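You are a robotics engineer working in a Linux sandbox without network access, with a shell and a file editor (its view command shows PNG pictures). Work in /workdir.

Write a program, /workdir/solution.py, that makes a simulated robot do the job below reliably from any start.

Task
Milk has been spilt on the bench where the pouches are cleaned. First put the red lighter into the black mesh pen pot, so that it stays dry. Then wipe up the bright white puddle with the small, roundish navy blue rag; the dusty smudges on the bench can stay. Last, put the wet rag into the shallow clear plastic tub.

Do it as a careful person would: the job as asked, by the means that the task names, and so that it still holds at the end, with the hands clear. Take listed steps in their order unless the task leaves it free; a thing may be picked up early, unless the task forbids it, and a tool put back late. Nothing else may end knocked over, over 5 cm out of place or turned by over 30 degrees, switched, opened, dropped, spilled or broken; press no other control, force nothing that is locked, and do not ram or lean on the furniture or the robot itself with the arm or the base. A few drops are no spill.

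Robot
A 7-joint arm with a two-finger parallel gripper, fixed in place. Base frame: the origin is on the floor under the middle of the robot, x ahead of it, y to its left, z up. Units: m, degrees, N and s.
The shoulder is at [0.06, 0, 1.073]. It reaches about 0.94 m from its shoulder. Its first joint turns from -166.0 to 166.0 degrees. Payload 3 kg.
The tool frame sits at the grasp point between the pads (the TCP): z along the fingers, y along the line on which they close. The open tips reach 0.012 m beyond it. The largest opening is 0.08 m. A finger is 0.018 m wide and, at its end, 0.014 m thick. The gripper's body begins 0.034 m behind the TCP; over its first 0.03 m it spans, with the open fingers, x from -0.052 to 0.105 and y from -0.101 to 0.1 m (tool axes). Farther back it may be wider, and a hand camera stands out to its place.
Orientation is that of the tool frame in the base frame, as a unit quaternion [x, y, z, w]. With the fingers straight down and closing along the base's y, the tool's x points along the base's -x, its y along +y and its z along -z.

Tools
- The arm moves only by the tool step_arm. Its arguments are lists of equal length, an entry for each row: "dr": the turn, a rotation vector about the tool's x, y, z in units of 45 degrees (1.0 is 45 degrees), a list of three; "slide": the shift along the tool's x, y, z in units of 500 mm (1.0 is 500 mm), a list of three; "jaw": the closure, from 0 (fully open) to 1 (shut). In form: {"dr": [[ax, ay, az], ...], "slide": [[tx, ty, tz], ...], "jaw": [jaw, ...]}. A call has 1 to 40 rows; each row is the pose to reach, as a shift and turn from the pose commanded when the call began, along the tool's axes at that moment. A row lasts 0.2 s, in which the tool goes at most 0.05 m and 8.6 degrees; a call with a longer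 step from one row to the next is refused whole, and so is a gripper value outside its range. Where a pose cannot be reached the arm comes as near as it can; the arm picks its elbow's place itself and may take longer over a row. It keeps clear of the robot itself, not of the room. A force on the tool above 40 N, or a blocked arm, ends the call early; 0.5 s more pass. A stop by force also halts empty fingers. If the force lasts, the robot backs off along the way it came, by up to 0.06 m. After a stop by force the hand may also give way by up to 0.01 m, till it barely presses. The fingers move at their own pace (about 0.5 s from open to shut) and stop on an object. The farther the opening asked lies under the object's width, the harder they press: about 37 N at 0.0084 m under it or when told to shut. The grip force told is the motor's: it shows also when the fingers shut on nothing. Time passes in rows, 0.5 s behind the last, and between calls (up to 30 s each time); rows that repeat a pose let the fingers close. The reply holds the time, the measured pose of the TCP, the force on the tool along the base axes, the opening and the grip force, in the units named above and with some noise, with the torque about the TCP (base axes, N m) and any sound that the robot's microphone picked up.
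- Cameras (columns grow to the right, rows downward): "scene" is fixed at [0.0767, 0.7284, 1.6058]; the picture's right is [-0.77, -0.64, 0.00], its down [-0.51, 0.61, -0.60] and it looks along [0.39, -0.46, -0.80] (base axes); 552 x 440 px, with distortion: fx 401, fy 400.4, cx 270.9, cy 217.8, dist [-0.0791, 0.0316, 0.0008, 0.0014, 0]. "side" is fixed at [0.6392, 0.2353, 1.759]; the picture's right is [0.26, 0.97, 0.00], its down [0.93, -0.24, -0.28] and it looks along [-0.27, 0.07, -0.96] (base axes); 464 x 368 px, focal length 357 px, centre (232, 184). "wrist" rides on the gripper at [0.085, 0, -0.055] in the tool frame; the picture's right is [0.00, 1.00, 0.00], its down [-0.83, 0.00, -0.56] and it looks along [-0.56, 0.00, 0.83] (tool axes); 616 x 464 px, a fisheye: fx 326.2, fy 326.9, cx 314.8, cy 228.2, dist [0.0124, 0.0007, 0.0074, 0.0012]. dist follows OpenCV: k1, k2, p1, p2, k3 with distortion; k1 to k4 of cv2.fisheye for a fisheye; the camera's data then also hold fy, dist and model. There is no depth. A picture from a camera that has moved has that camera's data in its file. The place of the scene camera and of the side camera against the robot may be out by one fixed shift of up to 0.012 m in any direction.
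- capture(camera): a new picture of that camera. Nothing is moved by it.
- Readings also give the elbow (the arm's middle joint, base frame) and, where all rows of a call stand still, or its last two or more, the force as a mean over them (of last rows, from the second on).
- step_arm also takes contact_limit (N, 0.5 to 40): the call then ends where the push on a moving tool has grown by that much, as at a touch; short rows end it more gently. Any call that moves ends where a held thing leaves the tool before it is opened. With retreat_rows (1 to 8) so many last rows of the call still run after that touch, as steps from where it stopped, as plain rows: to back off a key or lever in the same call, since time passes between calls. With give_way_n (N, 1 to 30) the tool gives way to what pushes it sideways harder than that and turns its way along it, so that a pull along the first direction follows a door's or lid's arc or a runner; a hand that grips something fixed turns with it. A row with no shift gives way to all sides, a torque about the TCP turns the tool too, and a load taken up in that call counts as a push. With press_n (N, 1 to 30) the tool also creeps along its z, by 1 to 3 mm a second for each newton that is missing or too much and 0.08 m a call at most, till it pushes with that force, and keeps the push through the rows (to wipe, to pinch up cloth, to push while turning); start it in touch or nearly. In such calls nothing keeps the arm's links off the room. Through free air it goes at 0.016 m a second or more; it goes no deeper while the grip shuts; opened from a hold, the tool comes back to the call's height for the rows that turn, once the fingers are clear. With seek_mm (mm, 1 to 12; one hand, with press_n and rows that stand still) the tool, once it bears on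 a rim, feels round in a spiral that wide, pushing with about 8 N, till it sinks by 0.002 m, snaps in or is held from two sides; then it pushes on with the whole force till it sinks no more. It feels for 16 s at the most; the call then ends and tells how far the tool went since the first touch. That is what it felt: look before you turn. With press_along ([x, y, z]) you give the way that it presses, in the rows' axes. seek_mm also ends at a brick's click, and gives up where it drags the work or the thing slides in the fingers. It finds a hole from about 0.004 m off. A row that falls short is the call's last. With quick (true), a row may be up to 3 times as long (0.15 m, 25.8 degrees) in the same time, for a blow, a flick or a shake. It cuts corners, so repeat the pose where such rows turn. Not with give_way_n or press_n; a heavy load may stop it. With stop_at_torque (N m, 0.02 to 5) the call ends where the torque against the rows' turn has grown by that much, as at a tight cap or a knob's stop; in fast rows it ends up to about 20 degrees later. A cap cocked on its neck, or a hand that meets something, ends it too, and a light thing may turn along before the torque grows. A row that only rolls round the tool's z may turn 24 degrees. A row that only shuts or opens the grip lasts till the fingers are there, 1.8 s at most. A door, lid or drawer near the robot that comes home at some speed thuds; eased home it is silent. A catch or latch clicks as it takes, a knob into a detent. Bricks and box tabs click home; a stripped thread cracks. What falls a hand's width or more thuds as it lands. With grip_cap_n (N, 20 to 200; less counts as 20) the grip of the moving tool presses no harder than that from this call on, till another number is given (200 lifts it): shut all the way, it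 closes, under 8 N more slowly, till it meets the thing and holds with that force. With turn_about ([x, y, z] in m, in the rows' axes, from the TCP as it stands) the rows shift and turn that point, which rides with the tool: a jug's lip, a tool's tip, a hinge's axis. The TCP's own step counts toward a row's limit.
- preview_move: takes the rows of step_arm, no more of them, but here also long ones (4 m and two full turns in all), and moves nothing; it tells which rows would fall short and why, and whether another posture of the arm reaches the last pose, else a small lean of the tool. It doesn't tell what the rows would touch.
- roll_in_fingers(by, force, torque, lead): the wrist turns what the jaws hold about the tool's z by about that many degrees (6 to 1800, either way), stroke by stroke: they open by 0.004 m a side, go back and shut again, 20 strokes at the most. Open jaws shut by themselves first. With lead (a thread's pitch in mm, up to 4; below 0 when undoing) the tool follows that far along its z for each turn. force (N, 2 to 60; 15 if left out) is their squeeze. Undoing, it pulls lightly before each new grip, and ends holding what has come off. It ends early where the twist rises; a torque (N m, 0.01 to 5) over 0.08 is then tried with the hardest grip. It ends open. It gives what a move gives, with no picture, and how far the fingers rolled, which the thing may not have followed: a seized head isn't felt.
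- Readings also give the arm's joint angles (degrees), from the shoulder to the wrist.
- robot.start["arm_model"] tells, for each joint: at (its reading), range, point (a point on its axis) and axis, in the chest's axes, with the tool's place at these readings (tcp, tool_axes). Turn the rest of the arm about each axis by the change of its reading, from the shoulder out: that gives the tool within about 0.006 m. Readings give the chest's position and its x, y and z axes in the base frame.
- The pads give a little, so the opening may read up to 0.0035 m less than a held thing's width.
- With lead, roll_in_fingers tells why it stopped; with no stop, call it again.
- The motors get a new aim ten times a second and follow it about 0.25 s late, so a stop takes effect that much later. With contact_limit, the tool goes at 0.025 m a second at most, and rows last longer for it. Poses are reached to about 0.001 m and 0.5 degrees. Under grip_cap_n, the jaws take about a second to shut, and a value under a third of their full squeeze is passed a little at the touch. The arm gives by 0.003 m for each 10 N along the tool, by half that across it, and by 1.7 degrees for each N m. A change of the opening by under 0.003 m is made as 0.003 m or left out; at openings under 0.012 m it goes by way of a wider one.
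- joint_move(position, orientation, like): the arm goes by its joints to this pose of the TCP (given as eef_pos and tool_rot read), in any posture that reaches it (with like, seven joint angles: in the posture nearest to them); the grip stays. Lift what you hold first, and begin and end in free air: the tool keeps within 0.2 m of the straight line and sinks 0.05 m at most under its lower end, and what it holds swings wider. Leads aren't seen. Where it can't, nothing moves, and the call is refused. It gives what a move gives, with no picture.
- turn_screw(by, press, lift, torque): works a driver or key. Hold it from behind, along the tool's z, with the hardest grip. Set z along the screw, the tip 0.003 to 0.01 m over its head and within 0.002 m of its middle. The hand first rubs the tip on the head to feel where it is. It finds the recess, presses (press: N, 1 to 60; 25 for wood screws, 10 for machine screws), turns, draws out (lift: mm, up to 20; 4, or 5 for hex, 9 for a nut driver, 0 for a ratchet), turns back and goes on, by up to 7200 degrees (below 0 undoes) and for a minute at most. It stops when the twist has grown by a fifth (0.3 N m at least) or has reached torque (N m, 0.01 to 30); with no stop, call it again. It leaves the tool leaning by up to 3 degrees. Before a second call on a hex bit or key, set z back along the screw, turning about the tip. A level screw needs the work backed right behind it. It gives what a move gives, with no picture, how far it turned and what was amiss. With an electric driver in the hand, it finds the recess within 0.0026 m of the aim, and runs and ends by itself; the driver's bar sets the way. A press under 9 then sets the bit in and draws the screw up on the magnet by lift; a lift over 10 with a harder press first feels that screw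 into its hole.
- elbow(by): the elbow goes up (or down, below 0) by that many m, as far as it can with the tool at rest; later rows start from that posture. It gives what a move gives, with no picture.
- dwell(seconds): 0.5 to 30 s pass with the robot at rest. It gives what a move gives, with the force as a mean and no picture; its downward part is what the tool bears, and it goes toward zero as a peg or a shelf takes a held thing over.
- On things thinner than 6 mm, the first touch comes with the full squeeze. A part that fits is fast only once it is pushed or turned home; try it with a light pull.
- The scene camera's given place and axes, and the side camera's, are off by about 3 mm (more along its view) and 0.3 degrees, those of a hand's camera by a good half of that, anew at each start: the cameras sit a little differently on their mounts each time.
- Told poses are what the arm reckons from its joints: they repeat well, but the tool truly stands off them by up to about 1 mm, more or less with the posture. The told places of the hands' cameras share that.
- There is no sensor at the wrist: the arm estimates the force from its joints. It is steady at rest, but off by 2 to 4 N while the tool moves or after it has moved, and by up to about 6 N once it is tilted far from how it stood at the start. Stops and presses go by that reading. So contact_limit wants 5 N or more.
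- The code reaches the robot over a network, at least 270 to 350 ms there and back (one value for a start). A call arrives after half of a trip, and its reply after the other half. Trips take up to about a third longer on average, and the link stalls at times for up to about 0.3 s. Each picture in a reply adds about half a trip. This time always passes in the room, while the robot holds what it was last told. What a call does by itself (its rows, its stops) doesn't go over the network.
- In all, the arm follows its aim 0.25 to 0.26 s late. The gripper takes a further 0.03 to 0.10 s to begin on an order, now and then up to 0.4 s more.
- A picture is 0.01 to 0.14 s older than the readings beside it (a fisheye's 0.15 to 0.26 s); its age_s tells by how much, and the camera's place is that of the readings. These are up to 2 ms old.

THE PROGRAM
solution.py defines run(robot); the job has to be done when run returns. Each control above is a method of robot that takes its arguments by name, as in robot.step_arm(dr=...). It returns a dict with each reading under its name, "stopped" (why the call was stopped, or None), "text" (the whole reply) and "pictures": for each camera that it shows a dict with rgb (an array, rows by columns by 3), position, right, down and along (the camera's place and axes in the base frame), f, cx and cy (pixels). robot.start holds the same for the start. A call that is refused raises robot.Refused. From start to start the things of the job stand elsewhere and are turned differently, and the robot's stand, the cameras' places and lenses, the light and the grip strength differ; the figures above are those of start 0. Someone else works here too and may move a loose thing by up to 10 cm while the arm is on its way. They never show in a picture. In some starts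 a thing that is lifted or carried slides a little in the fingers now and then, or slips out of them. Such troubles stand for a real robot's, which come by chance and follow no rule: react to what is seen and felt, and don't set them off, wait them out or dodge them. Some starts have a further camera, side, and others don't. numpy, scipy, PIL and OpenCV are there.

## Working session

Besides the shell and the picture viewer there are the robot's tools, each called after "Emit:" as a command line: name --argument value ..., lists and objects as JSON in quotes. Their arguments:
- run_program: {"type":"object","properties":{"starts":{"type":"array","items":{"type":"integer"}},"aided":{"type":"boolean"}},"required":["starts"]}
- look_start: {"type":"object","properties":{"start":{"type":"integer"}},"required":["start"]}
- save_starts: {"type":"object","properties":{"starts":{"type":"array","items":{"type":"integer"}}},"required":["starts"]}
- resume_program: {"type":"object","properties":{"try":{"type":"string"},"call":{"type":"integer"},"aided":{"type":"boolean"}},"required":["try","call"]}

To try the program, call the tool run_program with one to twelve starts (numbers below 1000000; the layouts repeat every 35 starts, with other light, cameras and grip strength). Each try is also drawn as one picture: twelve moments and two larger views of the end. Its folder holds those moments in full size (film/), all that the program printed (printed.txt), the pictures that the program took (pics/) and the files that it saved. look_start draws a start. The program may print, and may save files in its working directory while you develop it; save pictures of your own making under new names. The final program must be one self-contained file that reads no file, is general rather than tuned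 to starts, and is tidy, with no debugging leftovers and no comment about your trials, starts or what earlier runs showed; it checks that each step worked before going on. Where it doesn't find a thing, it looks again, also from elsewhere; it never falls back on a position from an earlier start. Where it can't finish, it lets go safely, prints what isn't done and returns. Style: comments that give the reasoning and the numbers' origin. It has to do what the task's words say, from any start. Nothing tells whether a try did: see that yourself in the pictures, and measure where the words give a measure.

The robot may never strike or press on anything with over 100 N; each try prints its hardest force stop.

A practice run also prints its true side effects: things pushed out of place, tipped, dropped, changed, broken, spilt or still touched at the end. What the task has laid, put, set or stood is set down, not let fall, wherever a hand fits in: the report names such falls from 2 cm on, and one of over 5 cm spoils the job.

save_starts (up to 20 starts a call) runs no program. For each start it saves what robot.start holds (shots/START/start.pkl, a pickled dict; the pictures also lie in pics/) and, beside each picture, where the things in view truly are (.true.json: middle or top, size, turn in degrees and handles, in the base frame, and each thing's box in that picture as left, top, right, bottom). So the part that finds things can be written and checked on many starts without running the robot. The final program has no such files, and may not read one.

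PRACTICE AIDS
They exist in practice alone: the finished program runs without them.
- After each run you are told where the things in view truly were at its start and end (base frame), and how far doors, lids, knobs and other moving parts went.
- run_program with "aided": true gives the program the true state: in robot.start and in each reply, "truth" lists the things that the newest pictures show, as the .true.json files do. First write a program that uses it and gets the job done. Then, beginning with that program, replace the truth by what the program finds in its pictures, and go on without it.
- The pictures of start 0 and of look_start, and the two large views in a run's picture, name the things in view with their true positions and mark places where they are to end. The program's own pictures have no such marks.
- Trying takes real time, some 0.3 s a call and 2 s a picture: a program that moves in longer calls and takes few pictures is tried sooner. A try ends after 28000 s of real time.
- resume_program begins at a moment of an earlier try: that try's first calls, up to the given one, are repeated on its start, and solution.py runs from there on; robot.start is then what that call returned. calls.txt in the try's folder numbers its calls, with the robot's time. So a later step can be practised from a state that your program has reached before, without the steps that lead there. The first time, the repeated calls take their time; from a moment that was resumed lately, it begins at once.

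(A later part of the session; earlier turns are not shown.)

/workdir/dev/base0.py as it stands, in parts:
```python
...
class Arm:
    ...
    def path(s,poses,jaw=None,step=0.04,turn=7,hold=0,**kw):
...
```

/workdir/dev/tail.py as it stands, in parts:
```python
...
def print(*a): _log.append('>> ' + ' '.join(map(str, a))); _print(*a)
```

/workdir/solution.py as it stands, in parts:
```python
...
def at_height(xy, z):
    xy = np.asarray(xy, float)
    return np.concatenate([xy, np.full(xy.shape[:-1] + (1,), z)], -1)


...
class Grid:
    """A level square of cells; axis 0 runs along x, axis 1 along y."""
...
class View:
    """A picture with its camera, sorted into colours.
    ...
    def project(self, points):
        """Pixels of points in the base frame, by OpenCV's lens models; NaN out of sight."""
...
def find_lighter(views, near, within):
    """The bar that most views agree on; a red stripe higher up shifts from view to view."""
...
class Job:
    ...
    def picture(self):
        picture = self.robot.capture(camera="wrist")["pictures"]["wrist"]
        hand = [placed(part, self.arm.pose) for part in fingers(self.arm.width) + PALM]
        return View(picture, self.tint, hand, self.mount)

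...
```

View /workdir/dev/z147.png

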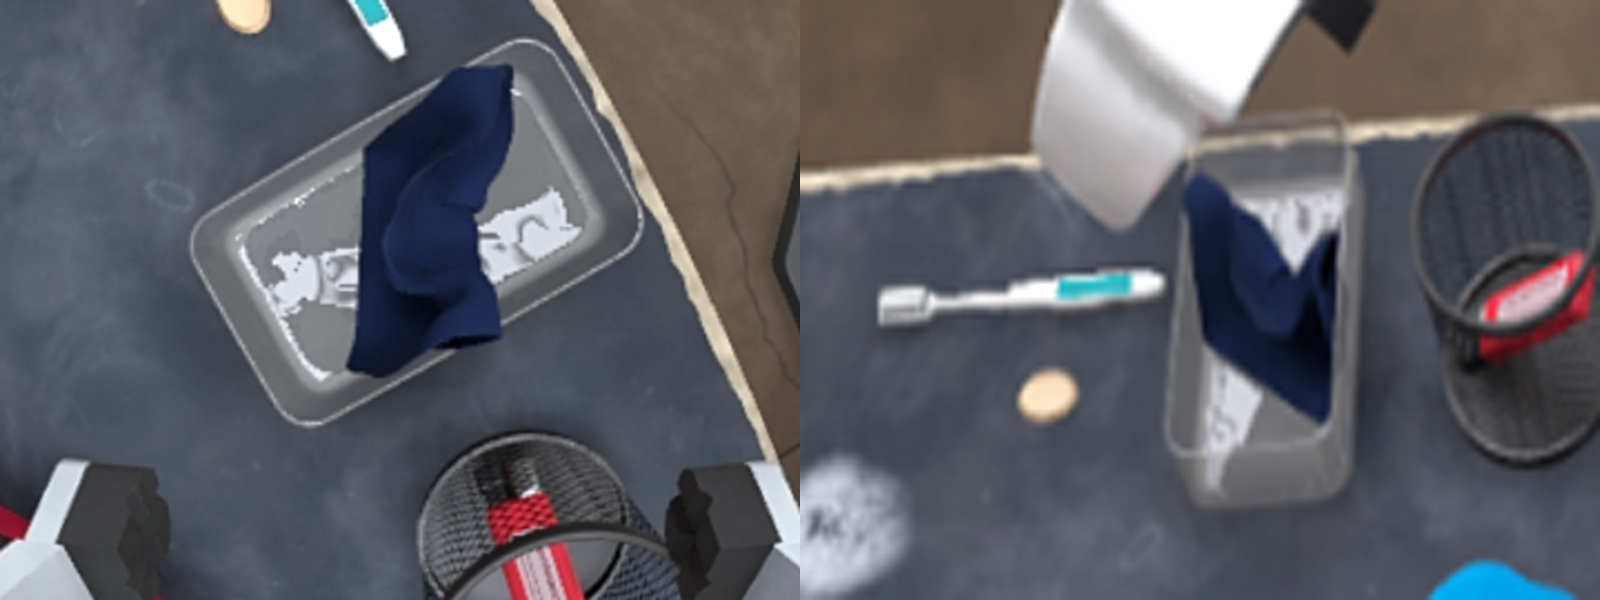

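View /workdir/runs/033_start33/film.png

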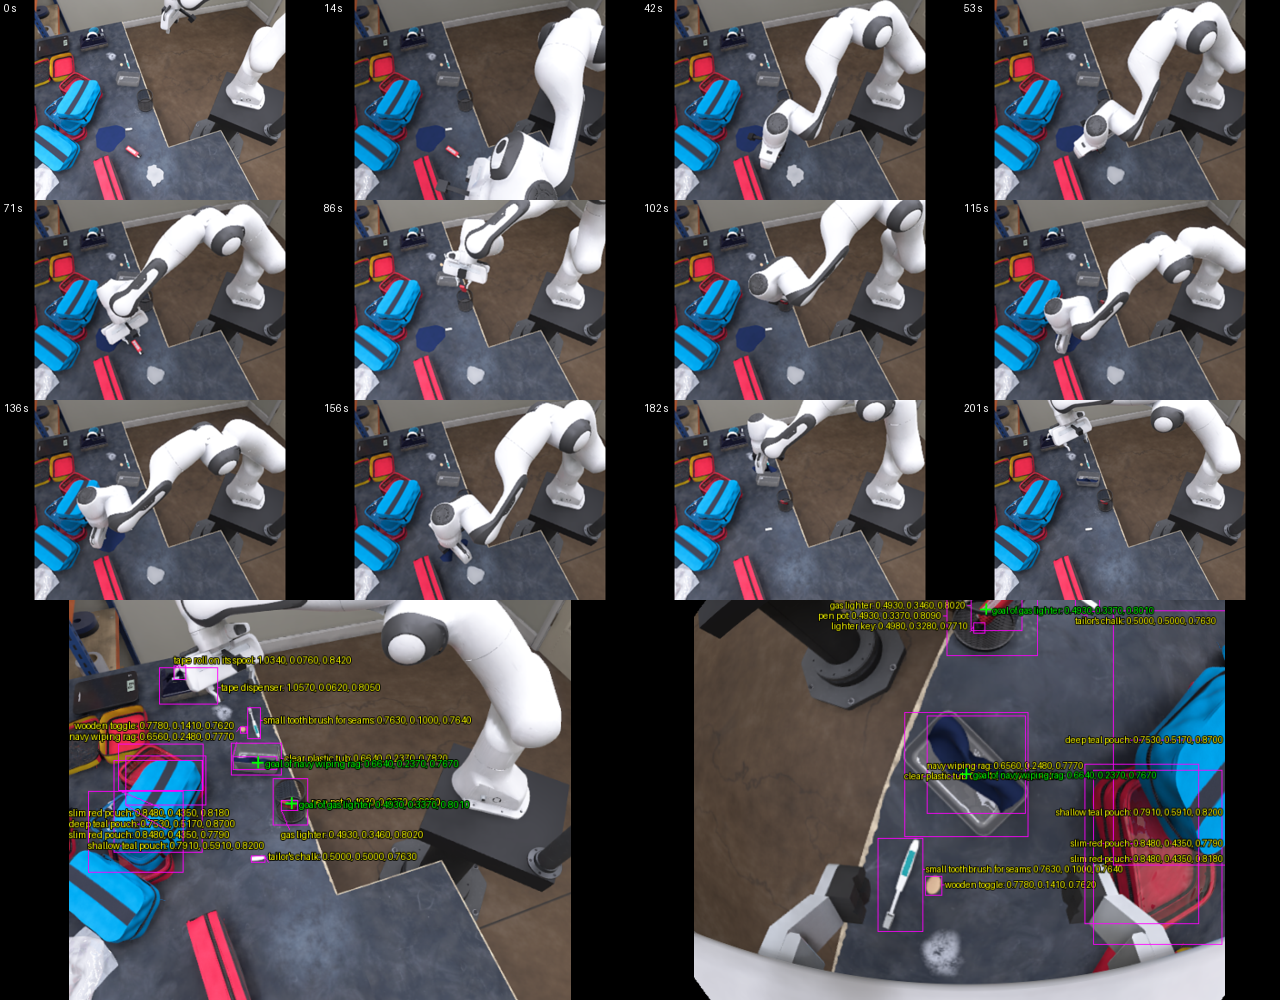

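```bash
cd /workdir && python - <<'E'
import cv2,numpy as np,glob,os
for s in (33,63,153):
    fs=sorted(glob.glob(f'runs/033_start{s}/pics/*wrist.png'))
    T=[]
    for f in fs:
        t=cv2.resize(cv2.imread(f),(308,232),interpolation=cv2.INTER_AREA); cv2.putText(t,os.path.basename(f)[:3],(3,16),0,.55,(0,255,255),2); T.append(t)
    while len(T)%6: T.append(T[0]*0)
    cv2.imwrite(f'dev/sheet{s}.png',np.vstack([np.hstack(T[i:i+6]) for i in range(0,len(T),6)]))
E
sed -n 1655,1778p solution.py; cat runs/033_start33/calls.txt | tr '\n' ';'
```

```text
    # The rag.

    def take_rag(self):
        """Stands the open fingertips on the rag and gathers a fold between them."""
        arm = self.arm
        self.locate_pot()
        if "rag" in self.lost:
            self.rag = self.search("rag", find_rag)
        pose = plan_pinch(self.room, arm.pose, self.rag)
        arm.opening = RAG_OPENING
        self.travel(pose + 0.07 * UP)       # from there, the picture holds the whole rag
        view = self.picture()
        self.mind_pot(view)
        seen = find_rag([view], self.rag.xy, MOVED + 0.02)
        self.expect("rag", self.rag, seen and length(seen.xy - self.rag.xy) < 0.02)
        self.lost["rag"] = self.rag.xy
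        self.move([pose + 0.015 * UP], CLOSE_STEP)
        arm.feel_down(pose + 0.003 * UP)
        arm.stay(5, press_n=TOUCH_FORCE)
        arm.jaws(0.0, 2, press_n=TOUCH_FORCE)
        self.held, self.grip = "rag", Grip(pose, RAG_OPENING, None, 0.0)
        self.carry = RAG_CARRY + length(pose[:2] - self.rag.xy)     # off its middle, it hangs lower
        arm.rise(self.carry)
        self.check_hold()

    def milk_left(self):
        """The largest remnant and those near it, if any. The rag may have pushed some outwards."""
        room, grid = self.room, Grid(self.puddle.xy, 0.12, 0.001)
        spare = room.grid.read(np.min([room.to_edge, room.to_tall, room.to_small], 0), grid.xy)
        spare = np.min([spare, room.to_pot(grid.xy), room.to_tub(grid.xy)], 0)
        wiped = (spare > 0.015) & (grid.gap(self.puddle.points) < 0.06)
        milk = milk_in(self.look_at(self.puddle.xy), grid) & wiped
        # Drops count from 2 mm across. A speck under 7 mm that outlasts four wipes is no milk.
        blobs = grid.blobs(milk, 4e-6 if self.passes < 4 else 4e-5)
        if not blobs:
            return None
        return grid.xy[np.any(blobs, 0) & (grid.gap(grid.xy[blobs[0]]) < 0.05)]

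    def wipe(self):
        arm = self.arm
        self.locate_pot()
        self.clear_pot(NARROW_SIDE)
        if not self.held:
            self.take_rag()
        try:
            over, landing, *lanes = plan_wipe(self.room, arm.pose, self.milk)
        except Setback:
            self.clear_pot(WIDE_SIDE)
            raise
        self.travel(raised_to(over, self.carry))
        arm.follow([landing + 0.007 * UP], CLOSE_STEP)
        arm.stay(5, press_n=WIPE_FORCE)
        lanes = [raised_to(pose, arm.pose[2]) for pose in lanes]
        stopped = arm.follow(lanes, CLOSE_STEP, press_n=WIPE_FORCE)
        self.passes += 1
        arm.rise(self.carry)
        self.check_hold()
        left = self.milk_left()
        if left is not None:
            self.milk = left
            raise Setback("some milk is left" + (f" ({stopped})" if stopped else ""))

    def rag_in_tub(self):
        """Whether a view from above shows the rag within the tub's rim, but for a tip at most.

        What hangs down outside shows only as a narrow strip, so no more than 3 % may stick out.
        """
        room = self.room
        view = self.look_at(room.tub.xy)
        if not tub_is_at(view, room.tub):
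            room.tub = find_tub([view], room.tub.xy, MOVED + 0.02) or room.tub
        rag = find_rag([view], room.tub.xy, MOVED + 0.02, BENCH + TUB_HEIGHT)
        return rag is not None and np.mean(room.to_tub(rag.points) < 0.004) > 0.97

    def stow_rag(self):
        arm, room = self.arm, self.room
        if not self.held:
            # If it left the fingers near the tub, it may be in there already.
            if room.to_tub(self.lost.get("rag", self.rag.xy)) < 0.07 and self.rag_in_tub():
                return
            self.take_rag()
        if "tub" in self.lost:
            room.tub = self.search("tub", find_tub, BENCH + TUB_HEIGHT)
        entry = plan_tub_entry(room, arm.pose)
        self.travel(raised_to(entry, self.carry + TUB_HEIGHT - 0.015))      # 0.02 m over the rim
        self.expect("tub", room.tub, tub_is_at(self.picture(), room.tub))
        arm.follow([entry + 0.04 * UP], 2 * TOUCH_STEP)     # slowly, for its ends to fold in
        arm.feel_down(entry)
        self.release(TUB_OPENING, 1)
        # Above the rim there is room to open further and shed a fold that clings.
        arm.rise(BENCH + TUB_HEIGHT + 0.004)
        arm.jaws(0.028, 1)
        arm.rise(RAG_CARRY)
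        if not self.rag_in_tub():
            raise Setback("the rag does not lie within the tub")

    def let_go(self):
        """Leaves the hand empty and above all that stands on the bench."""
        with suppress(Setback, self.robot.Refused):
            self.attempt(self.put_aside, 3)
        if self.held:       # no way leads to a better spot, so it is lowered where it is
            self.arm.feel_down(raised_to(self.arm.pose, self.grip.pose[2]))
            self.release(LIGHTER_OPENING)
        self.arm.rise(BENCH + 0.25)


def run(robot):
    job = Job(robot)
    # Each step with the number of tries that it gets; one mishap can use up two of them.
    steps = [("finding the things", job.survey, 6),
             ("putting the lighter into the pot", job.stow_lighter, 12),
             ("wiping up the milk", job.wipe, 12),
             ("putting the rag into the tub", job.stow_rag, 8),
             ("putting the pot back, if it had to be moved", job.put_pot_back, 6)]
    for k, (_, step, tries) in enumerate(steps):
        try:
            job.attempt(step, tries)
        except Exception as trouble:    # whatever it is, the hand must still let go safely
            print(f"{trouble}. Not done: {', '.join(name for name, _, _ in steps[k:])}.")
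            break
    else:
        print("The lighter is in the pot, the milk is wiped up and the rag is in the tub.")
    job.let_go()
1 3.4 s joint_move;2 3.8 s capture;3 6.2 s step_arm;4 6.5 s capture;5 8.8 s step_arm;6 9.2 s capture;7 13.5 s step_arm;8 13.8 s capture;9 16.0 s step_arm;10 16.3 s capture;11 18.4 s step_arm;12 18.7 s capture;13 20.9 s step_arm;14 21.2 s capture;15 42.3 s step_arm;16 42.7 s capture;17 44.3 s step_arm;18 46.2 s step_arm;19 47.8 s step_arm;20 49.3 s step_arm;21 53.2 s step_arm;22 55.1 s step_arm;23 56.7 s step_arm;24 58.2 s step_arm;25 61.2 s step_arm;26 62.4 s step_arm;27 62.8 s capture;28 71.4 s step_arm;29 71.8 s capture;30 73.5 s step_arm;31 75.5 s step_arm;32 77.1 s step_arm;33 78.6 s step_arm;34 86.3 s step_arm;35 86.6 s capture;36 92.7 s step_arm;37 94.4 s step_arm;38 95.6 s step_arm;39 97.4 s step_arm;40 101.6 s step_arm;41 103.0 s step_arm;42 103.4 s capture;43 109.1 s step_arm;44 109.5 s capture;45 111.6 s step_arm;46 113.0 s step_arm;47 114.9 s step_arm;48 116.9 s step_arm;49 119.2 s step_arm;50 126.1 s step_arm;51 127.6 s step_arm;52 128.0 s capture;53 135.6 s step_arm;54 135.9 s capture;55 137.9 s step_arm;56 139.3 s step_arm;57 141.3 s step_arm;58 143.5 s step_arm;59 145.7 s step_arm;60 155.9 s step_arm;61 158.1 s step_arm;62 160.0 s step_arm;63 167.9 s step_arm;64 170.2 s step_arm;65 173.1 s step_arm;66 173.4 s capture;67 182.2 s step_arm;68 182.5 s capture;69 185.1 s step_arm;70 187.5 s step_arm;71 188.8 s step_arm;72 189.9 s step_arm;73 191.2 s step_arm;74 193.0 s step_arm;75 196.8 s step_arm;76 198.0 s step_arm;77 198.4 s capture;78 200.9 s step_arm;
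```

View /workdir/dev/sheet33.png

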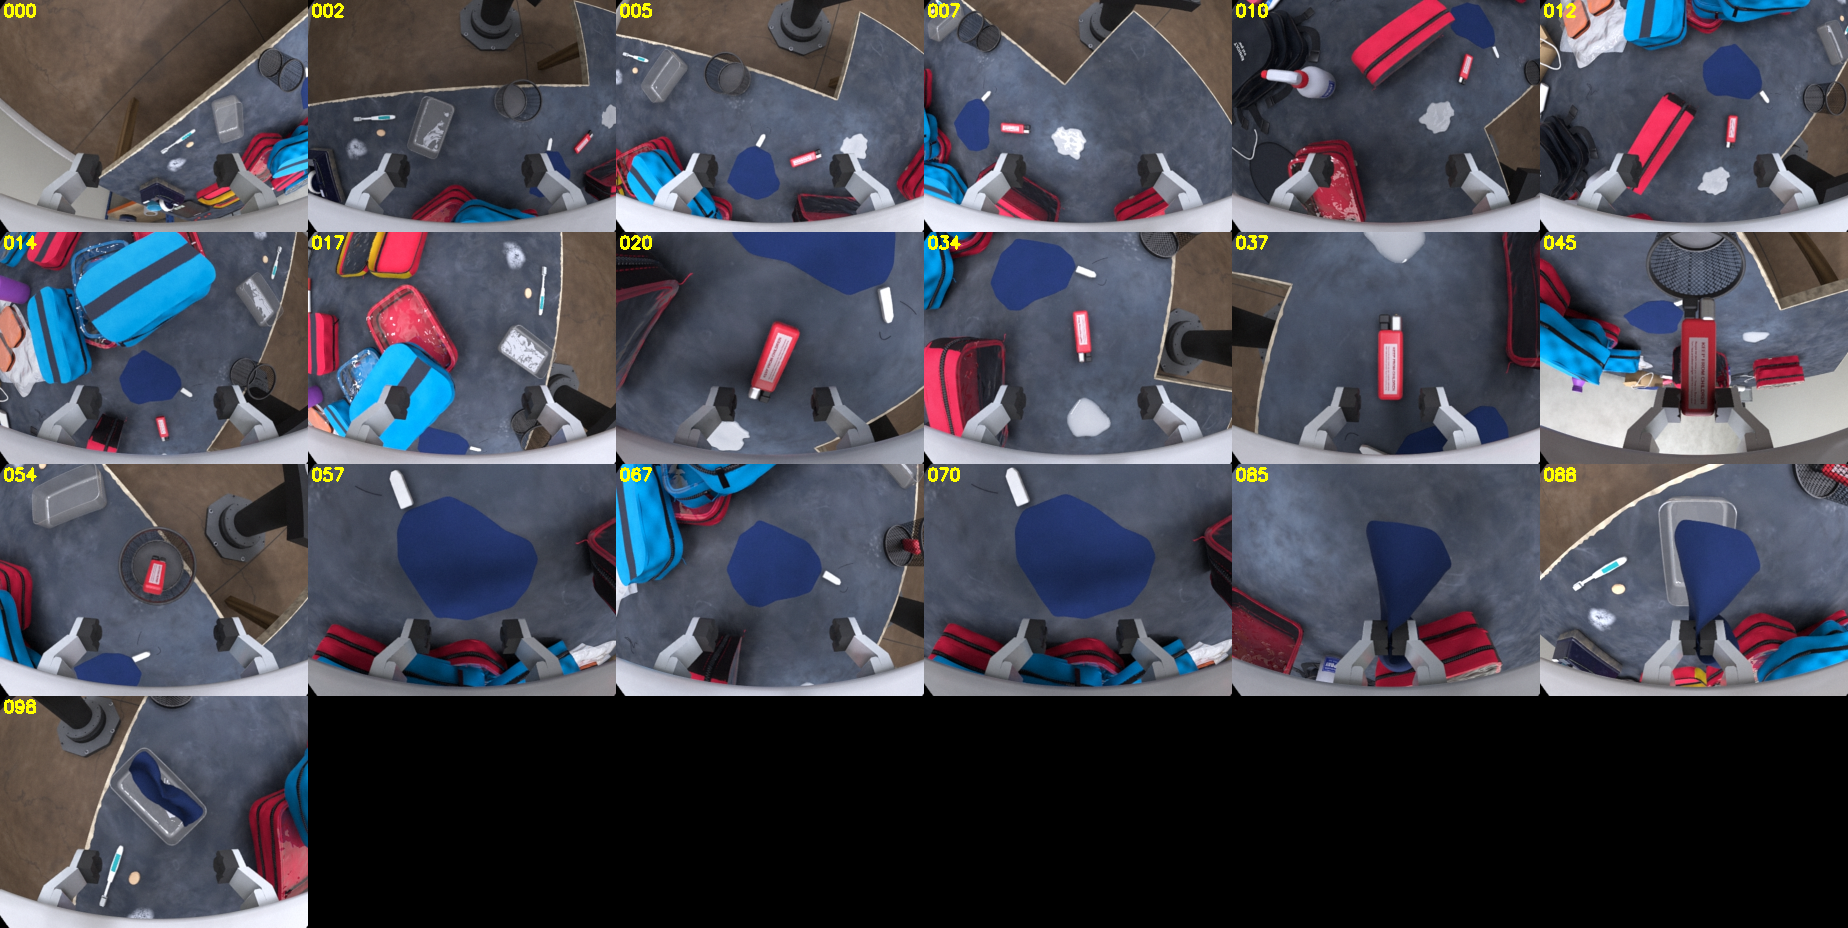

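View /workdir/dev/sheet63.png

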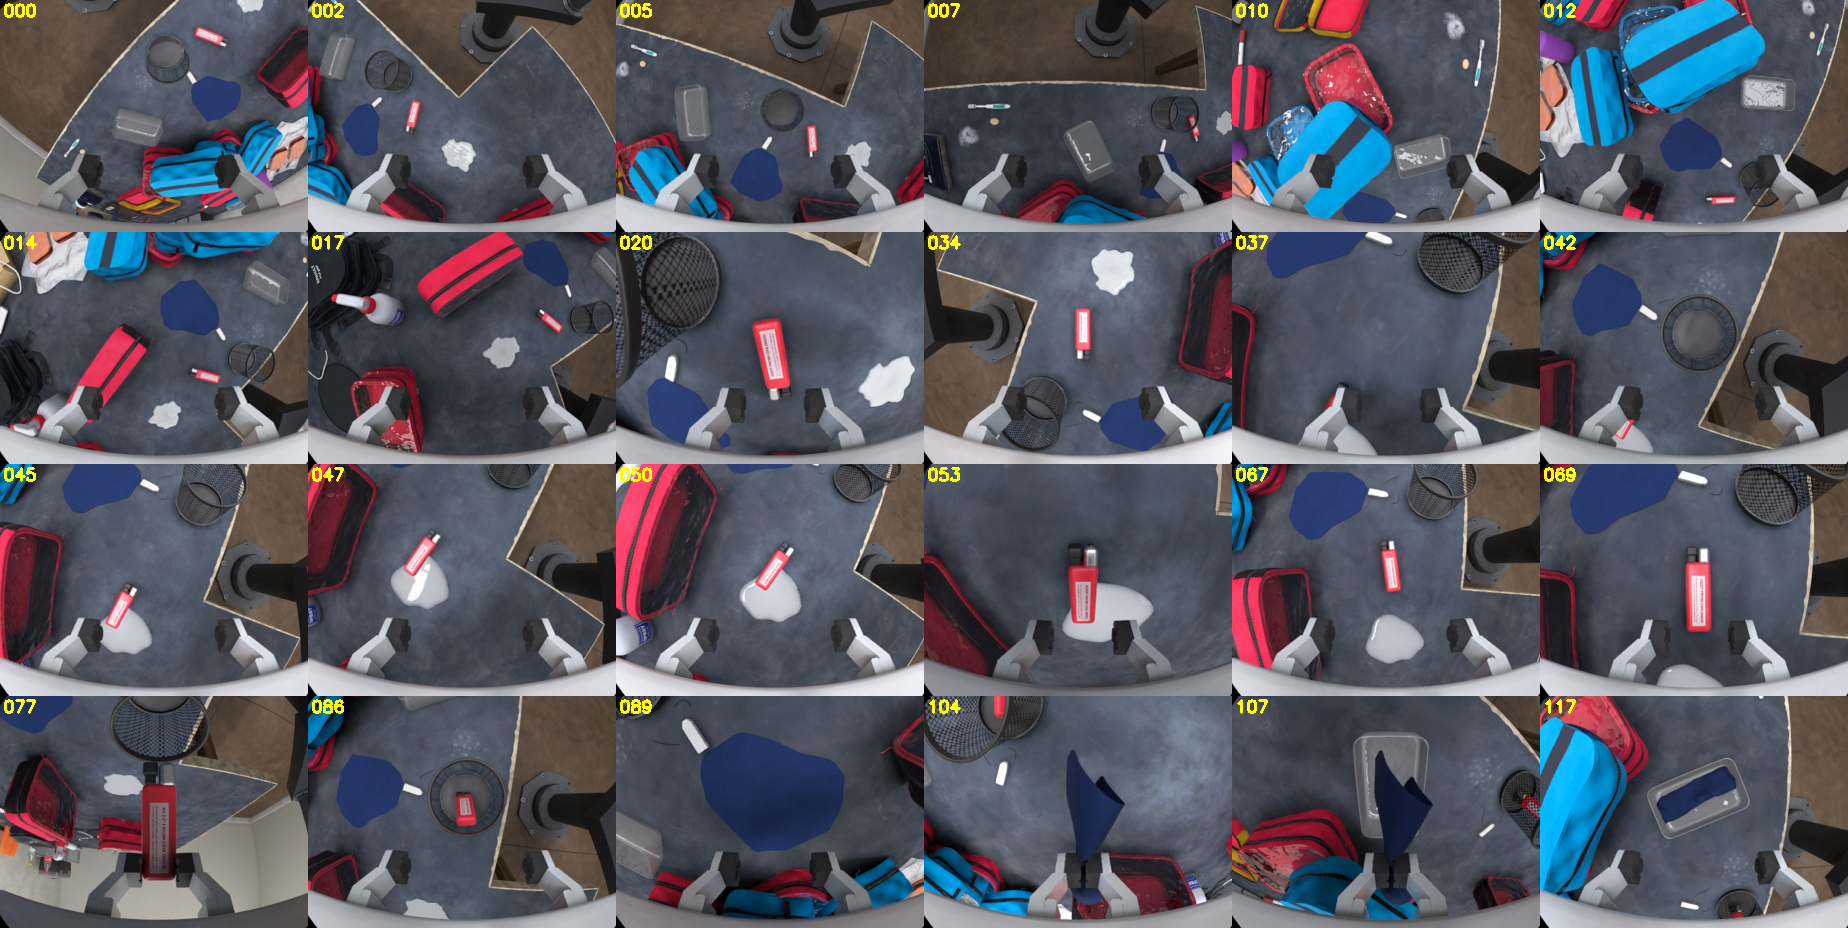

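View /workdir/dev/sheet153.png

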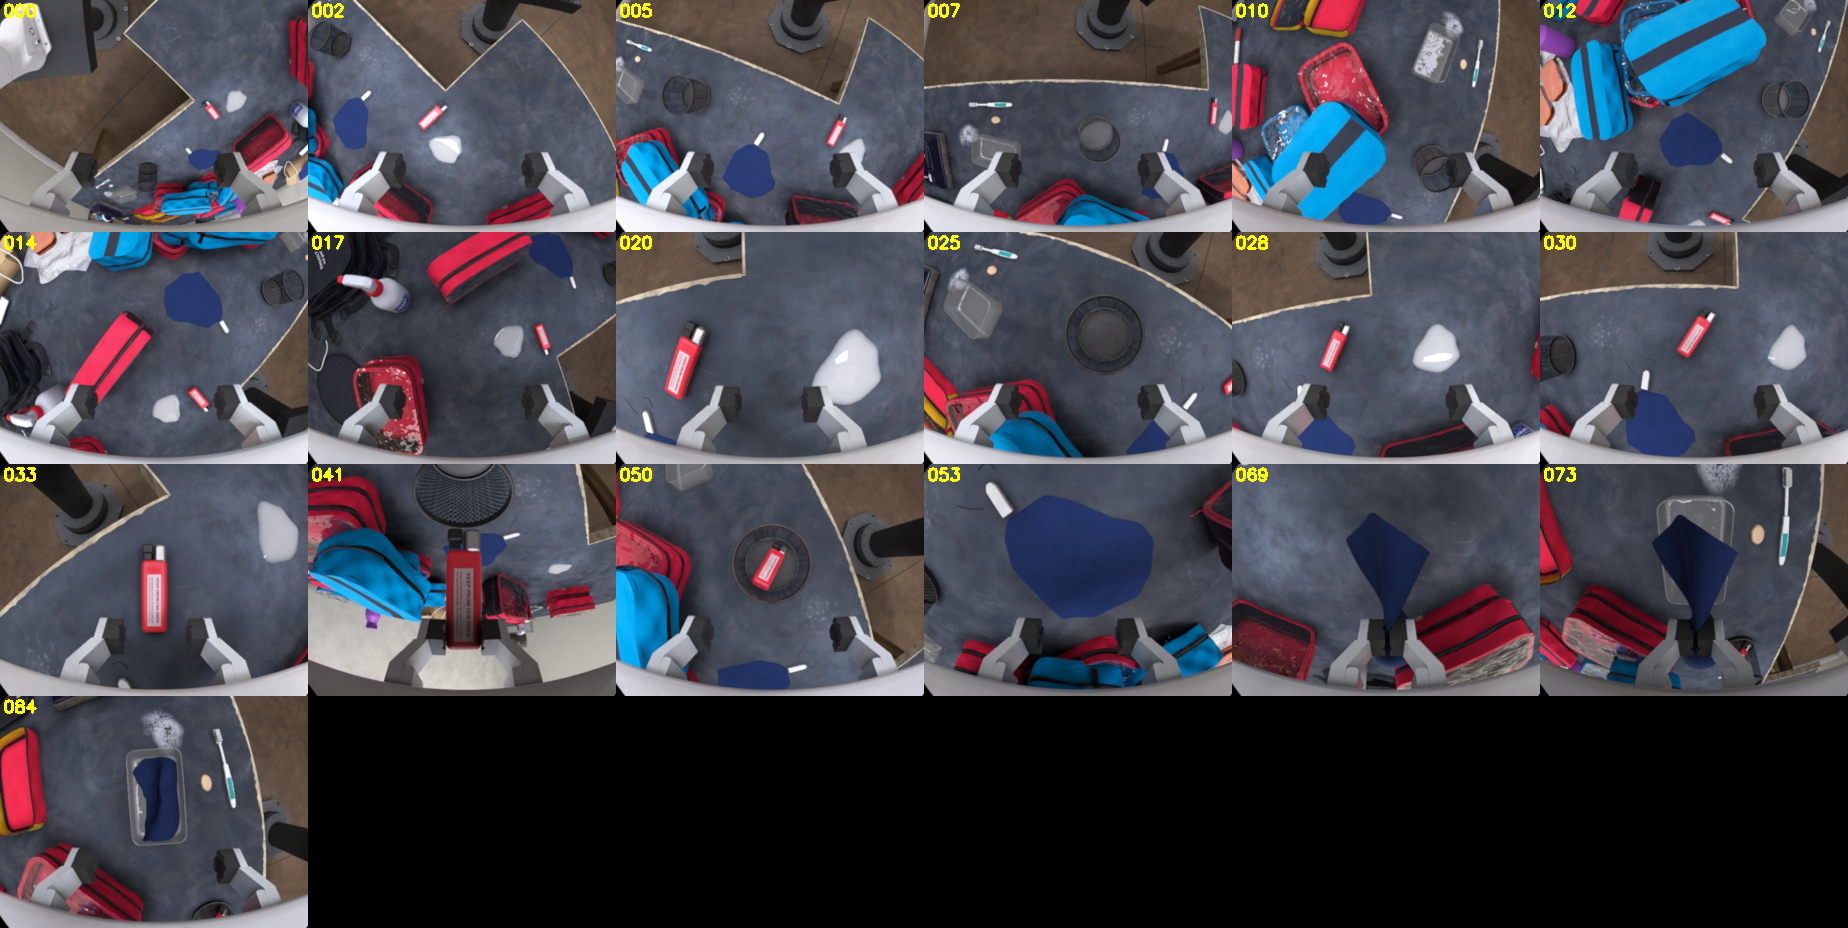

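```bash
cd /workdir && cat > dev/c63.py <<'E'
import sys,glob,json,importlib.util,numpy as np,cv2
sp=importlib.util.spec_from_file_location('S','/workdir/dev/solution_033.py'); S=importlib.util.module_from_spec(sp); sp.loader.exec_module(S)
def load(f):
    d=json.load(open(f[:-4]+'.json')); d['rgb']=cv2.imread(f)[...,::-1].copy(); d['position']=np.array(d['position']); return S.View(d)
def plan(v,c,half,z,n=380):
    g=S.Grid(c,half,2*half/n); uv=np.nan_to_num(v.project(S.at_height(g.xy,z)),nan=-9).astype(np.float32)
    return cv2.remap(v.picture['rgb'],uv[...,0],uv[...,1],cv2.INTER_LINEAR)
d='/workdir/runs/033_start63/pics/'
V={k:load(d+k+'_wrist.png') for k in '014 020 034 037 047 050 067 086 104'.split()}
for k,v in V.items():
    l=S.find_lighter([v],v.eye[:2],.25)
    print(k,v.eye.round(3),l and (l.xy.round(3),round(l.yaw)))
c=S.find_lighter([V['067']],V['067'].eye[:2],.25).xy+[-.05,.02]
T=[plan(V[k],c,.13,S.BENCH) for k in ('034','047','067','086','104')]
cv2.imwrite('/workdir/dev/c63.png',np.hstack(T)[...,::-1])
E
python dev/c63.py; sed -n 24,36p runs/033_start63/calls.txt; ls src; cat build.py; sed -n 1262,1656p solution.py
```

```text
014 [0.426 0.66  1.152] (array([0.326, 0.539]), -105)
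020 [0.294 0.475 0.89 ] (array([0.324, 0.541]), -106)
034 [0.294 0.543 1.021] (array([0.296, 0.544]), 157)
037 [0.296 0.543 0.918] None
047 [0.218 0.563 1.021] (array([0.26 , 0.622]), 127)
050 [0.26  0.624 1.021] (array([0.26 , 0.623]), 127)
067 [0.319 0.564 1.022] (array([0.32 , 0.564]), 148)
086 [0.367 0.438 1.021] None
104 [0.303 0.491 0.951] None
24 59.1 s step_arm
25 62.1 s step_arm
26 63.4 s step_arm
27 63.7 s capture
28 72.2 s step_arm
29 72.5 s capture
30 74.7 s step_arm
31 77.9 s step_arm
32 79.2 s step_arm
33 79.5 s capture
34 83.0 s step_arm
35 83.3 s capture
36 86.3 s step_arm
1_head.py
2_see.py
3_plan.py
4_grips.py
5_job.py
import glob,sys,re
s='\n\n'.join(open(f).read().rstrip('\n')+'\n' for f in sorted(glob.glob('/workdir/src/[1-9]_*.py')))
if 'final' in sys.argv: s=''.join(l for l in s.splitlines(True) if not l.strip().startswith('LOG('))
else: s+=open('/workdir/dev/tail.py').read()
if 'faults' in sys.argv: s+=open('/workdir/dev/faults.py').read()
compile(s,'s','exec'); open('/workdir/solution.py','w').write(s); print(len(s.splitlines()),'lines')

SURVEY_EYE = BENCH + 0.39       # the hand and its load then pass over all that is 0.2 m tall
CLOSE_EYE = BENCH + 0.26        # a pixel is then 0.8 mm on the bench
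NARROW_SIDE, WIDE_SIDE = 0.035, 0.116   # the gripper's body from the TCP, with 0.015 m to spare


class Job:
    """The steps of the job. Each can be begun again from wherever a setback left things."""

    def __init__(self, robot):
        self.robot, self.arm = robot, Arm(robot)
        self.room = self.lighter = self.rag = self.puddle = None
        self.tint, self.mount = None, np.zeros(6)   # the hand camera's colour cast and offset
        self.held = self.grip = None                # what is in the fingers, and how it was taken
        self.carry = RAG_CARRY                      # the height at which the held rag hangs free
        self.milk, self.passes = None, 0            # what is still to be wiped; the wipes so far
        self.lost = {}          # the things whose places are in doubt, and where to look first
        self.doubted = {}       # where a close look last failed to show each of them
        self.pot_home = None    # how the pot stood, if it has had to be moved out of the way
        self.centre = self.first_guess()
        # Turns of the survey from one try to the next, which take it further to either side.
        self.detours = iter([12, -24, 60, -100, 150])

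    # Looking.

    def first_guess(self):
        """The middle of the work: the rag if a start picture shows it, else where they look."""
        views = [View(picture) for picture in self.robot.start["pictures"].values()]
        for view in views:
            rag = find_rag([view], SHOULDER[:2], REACH)
            if rag is not None:
                return rag.xy
        eye, along = views[0].eye, views[0].axes[2]
        aim = eye + along * (BENCH - eye[2]) / along[2]
        return SHOULDER[:2] + EASY_REACH * heading(bearing(aim))

    def picture(self):
        picture = self.robot.capture(camera="wrist")["pictures"]["wrist"]
        hand = [placed(part, self.arm.pose) for part in fingers(self.arm.width) + PALM]
        return View(picture, self.tint, hand, self.mount)

    def look_at(self, xy, top=BENCH):
        """A picture of a place: from straight above, or past the rag if that is held."""
        arm, room = self.arm, self.room
        if self.held == "rag":
            self.travel(plan_glance(room, arm.pose, xy, top, self.risk()))
        else:
            self.travel(camera_pose(room, arm.pose[3:], at_height(xy, CLOSE_EYE), xy, self.load()))
        if not self.held and arm.opening < OPENING:
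            arm.jaws(OPENING, 1)    # so that the fingers hide less
        return self.picture()

    def scan(self):
        """Seven overlapping views in two rows; the far row looks down the pouches' fronts."""
        arm, way, far = self.arm, bearing(self.centre), length(self.centre - SHOULDER[:2])
        turns = np.array([22, 0, -22, -24, -8, 8, 24]) * (1 if bearing(arm.pose) > way else -1)
        views = []
        for turn, out in zip(turns, [-0.2] * 3 + [0.03] * 4):
            eye, target = (SHOULDER[:2] + (far + more) * heading(way + turn)
                           for more in (out, out / 2 - 0.03))
            # The camera only gets as far as the second row on the hand's outer side.
            angles = [way + turn + (120 if out > 0 else 15), 30, 0]
            pose = camera_pose(None, angles, at_height(eye, SURVEY_EYE), target)
            if views:
                arm.follow([pose], HIGH_STEP)
            else:
                arm.rise(pose[2])
                arm.unfold(pose)
            views.append(self.picture())
        return views

    def survey(self):
        """Finds the things of the job and maps what stands round them."""
        arm, centre, views = self.arm, self.centre, self.scan()
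        self.mount += find_mount(views, centre)
        views = [View(view.picture, None, view.hand, self.mount) for view in views]
        for _ in range(3):
            pot, tub, lighter, rag = (find(views, centre, SURVEYED)
                                      for find in (find_pot, find_tub, find_lighter, find_rag))
            # What every view shows at a slant of over 25 degrees gets one from above as well.
            remote = [thing.xy for thing in (pot, tub, lighter)
                      if thing and min(length(view.eye[:2] - thing.xy) for view in views) > 0.18]
            for xy in remote:
                pose = camera_pose(None, arm.pose[3:], at_height(xy, SURVEY_EYE), xy)
                arm.follow([pose], HIGH_STEP)
                views.append(self.picture())
            if not remote:
                break
        puddle = tub and find_puddle(views, centre, SURVEYED, tub)
        for name, thing in dict(pot=pot, tub=tub, lighter=lighter, rag=rag, puddle=puddle).items():
            if thing is None:
                way = bearing(centre) + next(self.detours, 0)
                self.centre = SHOULDER[:2] + EASY_REACH * heading(way)
                raise Setback(f"did not see the {name}")
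        self.lighter, self.rag, self.puddle, self.milk = lighter, rag, puddle, puddle.points
        self.room = Room(views, centre, pot, tub, lighter, puddle)
        # Close-ups show too little bench to tell its colour from.
        self.tint = np.median([view.tint for view in views], 0)

    def search(self, name, find, top=BENCH):
        """Looks for a lost thing where it last was, then from both sides, then everywhere."""
        near = self.lost[name]
        for aim in [near, *(near + 0.08 * heading(bearing(near) + np.array([100, -100])))]:
            thing = find([self.look_at(aim, top)], near, 2 * MOVED)
            if thing:
                break
        else:
            thing = find(self.scan(), self.centre, SURVEYED)
        if not thing:
            raise Setback(f"did not see the {name}")
        if length(thing.xy - aim) > 0.04:       # the middle of the picture measures best
            thing = find([self.look_at(thing.xy, top)], thing.xy, 0.05) or thing
        del self.lost[name]
        return thing

    def missing(self, name, thing):
        self.lost[name] = thing.xy
        return Setback(f"the {name} is not to be seen where it was")

    def expect(self, name, thing, seen):
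        """Stops short of going down if the last look does not show a thing in its place.

        That look is cramped by the hand. Once a search with a clear view has found the
        thing in that very place again, it is the search that counts.
        """
        if not seen and length(thing.xy - self.doubted.get(name, np.inf)) > 0.008:
            self.doubted[name] = thing.xy
            raise self.missing(name, thing)

    def mind_pot(self, view):
        """Stops short of going down if the picture hints that the pot has been moved.

        From so near it scores only half as much as from above, and other things under 0.2.
        """
        pot = find_pot([view], self.room.pot.xy, MOVED + 0.02, least=0.22)
        if pot and 0.015 < length(pot.xy - self.room.pot.xy) < MOVED + 0.01:
            self.expect("pot", pot, False)

    def locate_pot(self):
        if "pot" in self.lost:
            # From here the hand and its load pass over the pot, wherever it stands.
            self.arm.rise(POT_HEIGHT + (self.carry if self.held == "rag" else BENCH + 0.03))
            self.room.pot = self.search("pot", find_pot, RIM)

    # Moving.

    def load(self):
        """What the fingers hold, as points of the tool frame."""
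        if self.held == "lighter":
            return [in_tool(LYING_LIGHTER, self.grip.hold)]
        return [HANGING_RAG] if self.held else []

    def risk(self):
        """How bad each place on the bench is for the held thing to be carried over or left at.

        Worst are a fall off the bench and whatever would wet the lighter. A thing may
        come to rest about its own length, 0.08 m, from where it lands.
        """
        room, xy = self.room, self.room.grid.xy
        hazards = [(room.to_edge, 20), (room.to_tall, 5), (room.to_small, 5)]
        if self.held == "lighter":
            hazards += [(room.to_milk, 20), (room.to_tub(xy), 5)]
        else:
            hazards += [(room.to_pot(xy), 20)]
        return sum(weight * np.clip(1 - gap / 0.08, 0, 1) for gap, weight in hazards)

    def check_hold(self):
        """Notices when the fingers have come together to under half of what they should hold."""
        if self.held and self.arm.width < {"lighter": 0.006, "rag": 0.001}[self.held]:
            name, self.held = self.held, None
            self.lost[name] = self.arm.pose[:2]
            raise Setback(f"the {name} is not in the fingers")

    def move(self, poses, step):
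        """A move that has to arrive. If it does not, poses like its goal are shunned after that."""
        stopped = self.arm.follow(poses, step)
        self.check_hold()
        if stopped:
            self.room.failed.append(poses[-1])
            self.lost["pot"] = self.room.pot.xy     # it may have been put in the way
            self.arm.rise(BENCH + POT_HEIGHT + 0.03)
            raise Setback(f"a move ended early: {stopped}")

    def travel(self, goal):
        arm, room = self.arm, self.room
        if self.held:
            self.move(room.route(arm.pose, goal, arm.width, self.load(), self.risk()), LADEN_STEP)
        else:
            self.move(room.route(arm.pose, goal, max(arm.width, arm.opening)), EMPTY_STEP)

    def release(self, opening, rows=3):
        self.arm.jaws(opening, rows)
        self.lost[self.held] = self.arm.pose[:2]
        self.held = None

    def set_down(self, pose):
        """Lowers the held thing to a pose, or until it touches, lets go and draws back."""
        self.travel(pose + 0.025 * UP)
        self.arm.feel_down(pose)
        self.release(LIGHTER_OPENING)
        self.arm.rise(pose[2] + 0.04)

    def put_aside(self):
        if self.held:
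            self.set_down(plan_put_aside(self.room, self.arm.pose, self.grip.pose, self.risk()))

    def attempt(self, step, tries):
        """Repeats a step until it works; the last setback is passed on."""
        for _ in range(tries - 1):
            try:
                return step()
            except (Setback, self.robot.Refused) as trouble:
                print(f"{trouble}; trying again")
            with suppress(Setback):
                self.check_hold()
            self.arm.rise(BENCH + 0.05)
        return step()

    # The pot.

    def carry_pot(self, dislike, to_loose=np.inf):
        arm, room = self.arm, self.room
        start, end = plan_pot_carry(room, arm.pose, dislike, to_loose)
        to_middle = room.pot.xy - start[:2]
        arm.opening = WALL_OPENING
        self.travel(start + 0.06 * UP)      # from there, the picture holds the whole rim
        self.expect("pot", room.pot, rim_is_at(self.picture(), room.pot))
        self.move([start + 0.02 * UP], CLOSE_STEP)
        if arm.feel_down(start) < TIP / 3:
            arm.jaws(0.0)
        if 0.002 < arm.width < 0.01:        # its rim is 0.005 m thick
            self.pot_home = self.pot_home or room.pot
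            # Lifted by more than the tips reach in, it is not dragged along if it slips out.
            arm.follow(np.array([start, start, end]) + (TIP + 0.002) * UP, TOUCH_STEP,
                       contact_limit=SNAG_FORCE)
            arm.feel_down(raised_to(arm.pose, end[2]))
        arm.jaws(WALL_OPENING)
        self.lost["pot"] = arm.pose[:2] + to_middle
        self.locate_pot()
        if length(end[:2] + to_middle - room.pot.xy) > 0.015:
            raise Setback("the pot did not get to its new spot")

    def clear_pot(self, gap):
        """Stands the pot on open bench if it is nearer than that to the milk or the lighter."""
        room, xy = self.room, self.room.grid.xy
        to_lighter = np.inf
        if self.lighter:
            to_lighter = box_distance(in_frame(xy, self.lighter), LIGHTER_HALF)
        to_work = np.minimum(room.to_milk, to_lighter)
        if room.grid.read(to_work, room.pot.xy)[0] < POT_RADIUS + gap:
            self.put_aside()
            to_rag = length(xy - self.lost.get("rag", self.rag.xy)) - RAG_RADIUS
            spare = np.min([to_work, to_rag, room.to_tall, room.to_tub(xy)], 0)
            self.carry_pot(4 * shortfall(spare, 0, POT_RADIUS + WIDE_SIDE) + room.to_pot(xy) / 0.1,
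                           np.minimum(to_lighter, to_rag))

    def put_pot_back(self):
        room, home = self.room, self.pot_home
        if home:
            self.lost.setdefault("pot", room.pot.xy)
            self.locate_pot()
            # Up to 0.05 m off counts as in its place; the rest is a margin.
            if length(room.pot.xy - home.xy) > 0.03:
                self.carry_pot(shortfall(-length(room.grid.xy - home.xy), -0.03, 0))

    # The lighter.

    def reach_lighter(self, pose, opening):
        """Comes over the lighter, makes sure that it is still there, and goes down to the pose."""
        self.arm.opening = opening
        self.travel(pose + 0.045 * UP)
        view = self.picture()
        self.mind_pot(view)
        # If something hides the lighter or stops the hand, it may be the pot all the same.
        self.lost.update(lighter=self.lighter.xy, pot=self.room.pot.xy)
        self.expect("lighter", self.lighter, lighter_is_at(view, self.lighter))
        self.move([pose + 0.025 * UP], CLOSE_STEP)      # clear of it even on its narrow side
        if self.arm.feel_down(pose) > LIGHTER_THICKNESS / 3:
            self.room.failed.append(pose)
            raise Setback("the hand met something on its way down to the lighter")
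        del self.lost["pot"]

    def take_lighter(self, grip):
        self.reach_lighter(grip.pose, grip.opening)
        self.arm.jaws(0.0)
        self.held, self.grip = "lighter", grip
        self.check_hold()
        self.move([grip.pose + 0.025 * UP], 2 * TOUCH_STEP)

    def nudge_lighter(self, nudge):
        arm = self.arm
        if nudge.on_top:
            self.reach_lighter(nudge.start + 0.013 * UP, 0.0)   # it may lie on its narrow side
            arm.stay(7, press_n=DRAG_FORCE)
            arm.follow([raised_to(nudge.end, arm.pose[2])], TOUCH_STEP, press_n=DRAG_FORCE,
                       contact_limit=SNAG_FORCE)
        else:
            self.reach_lighter(nudge.start, 0.0)
            arm.follow([nudge.end], TOUCH_STEP, contact_limit=SNAG_FORCE)
        arm.rise(nudge.end[2] + 0.04)

    def fetch_lighter(self):
        """Takes the lighter by its foot. Where there is no room for that, it is moved first."""
        room, rag = self.room, self.rag
        foot = plan_foot_grip(room, rag, self.lighter)
        for _ in range(3):
            if foot.cost < 7:       # about that of passing 0.006 m from the hull
                break
            other = plan_plain_grip(room, rag, self.lighter)
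            if other.cost > 4:
                other = min(other, plan_nudge(room, rag, self.lighter), key=lambda plan: plan.cost)
            if foot.cost <= other.cost + 5:     # more handling has its own risks
                break
            if isinstance(other, Grip):
                spot = plan_relay(room, rag, other)
                self.take_lighter(other)
                self.set_down(spot)
            else:
                self.nudge_lighter(other)
            self.lighter = self.search("lighter", find_lighter)
            foot = plan_foot_grip(room, rag, self.lighter)
        if not np.isfinite(foot.cost):
            self.lost["lighter"] = self.lighter.xy
            self.clear_pot(WIDE_SIDE)
            raise Setback("found no room for the hand at the lighter")
        self.take_lighter(foot)

    def come_over_pot(self):
        """Brings the lighter's head over the pot, however it has slid in the fingers on the way.

        Returns the poses over the pot and in it.
        """
        arm, room = self.arm, self.room
        for _ in range(3):
            try:
                over, inside = plan_pot_entry(room, arm.pose, self.grip.hold)
            except Setback:
                self.put_aside()    # to be gripped anew
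                raise
            self.travel(over)
            view = self.picture()
            self.expect("pot", room.pot, rim_is_at(view, room.pot))
            hold = find_hold(view, arm.pose, self.grip.hold)
            # The picture places the head to within about 0.008 m.
            if hold is None or length(in_tool(LIGHTER_HEAD, hold)
                                      - in_tool(LIGHTER_HEAD, self.grip.hold))[0] < 0.012:
                break
            self.grip = self.grip._replace(hold=hold)
        return over, inside

    def lower_into_pot(self):
        arm = self.arm
        over, inside = self.come_over_pot()
        above = arm.feel_down(inside)
        self.check_hold()
        if above > TIP:     # the fingertips have not passed the rim
            arm.follow([over], CLOSE_STEP)
            self.lost["pot"] = self.room.pot.xy
            self.put_aside()
            raise Setback("the hand met something on its way into the pot")
        # The pads' give is 0.0035 m, so twice that frees the lighter. So wide, the fingers
        # could jam in the rim and lift the pot, and they narrow again before they leave.
        width = arm.width
        self.release(width + 0.007)
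        arm.jaws(width + 0.003, 1)
        arm.rise(inside[2] + 0.06)

    def lighter_in_pot(self):
        """Whether a view from above shows red within the rim: a third of the lighter's end."""
        room = self.room
        view = self.look_at(room.pot.xy)
        pot = find_pot([view], room.pot.xy, 0.03)
        if not pot:
            raise self.missing("pot", room.pot)
        room.pot, grid = pot, Grid(pot.xy, POT_RADIUS, 0.001)
        red = (view.lay("red", grid, BENCH + POT_HEIGHT / 2) > 0.5) & (room.to_pot(grid.xy) < 0)
        if red.sum() * grid.cell ** 2 > 1e-4:
            self.lighter = None     # no longer on the bench
        return self.lighter is None

    def stow_lighter(self):
        self.locate_pot()
        if not self.held:
            if "lighter" in self.lost:
                # If it left the fingers near the pot, it may be in there already.
                if self.room.to_pot(self.lost["lighter"]) < 0.07 and self.lighter_in_pot():
                    return
                self.lighter = self.search("lighter", find_lighter)
            self.clear_pot(NARROW_SIDE)
            self.fetch_lighter()
        self.lower_into_pot()
        if not self.lighter_in_pot():
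            raise Setback("the lighter is not to be seen in the pot")

    # The rag.
```

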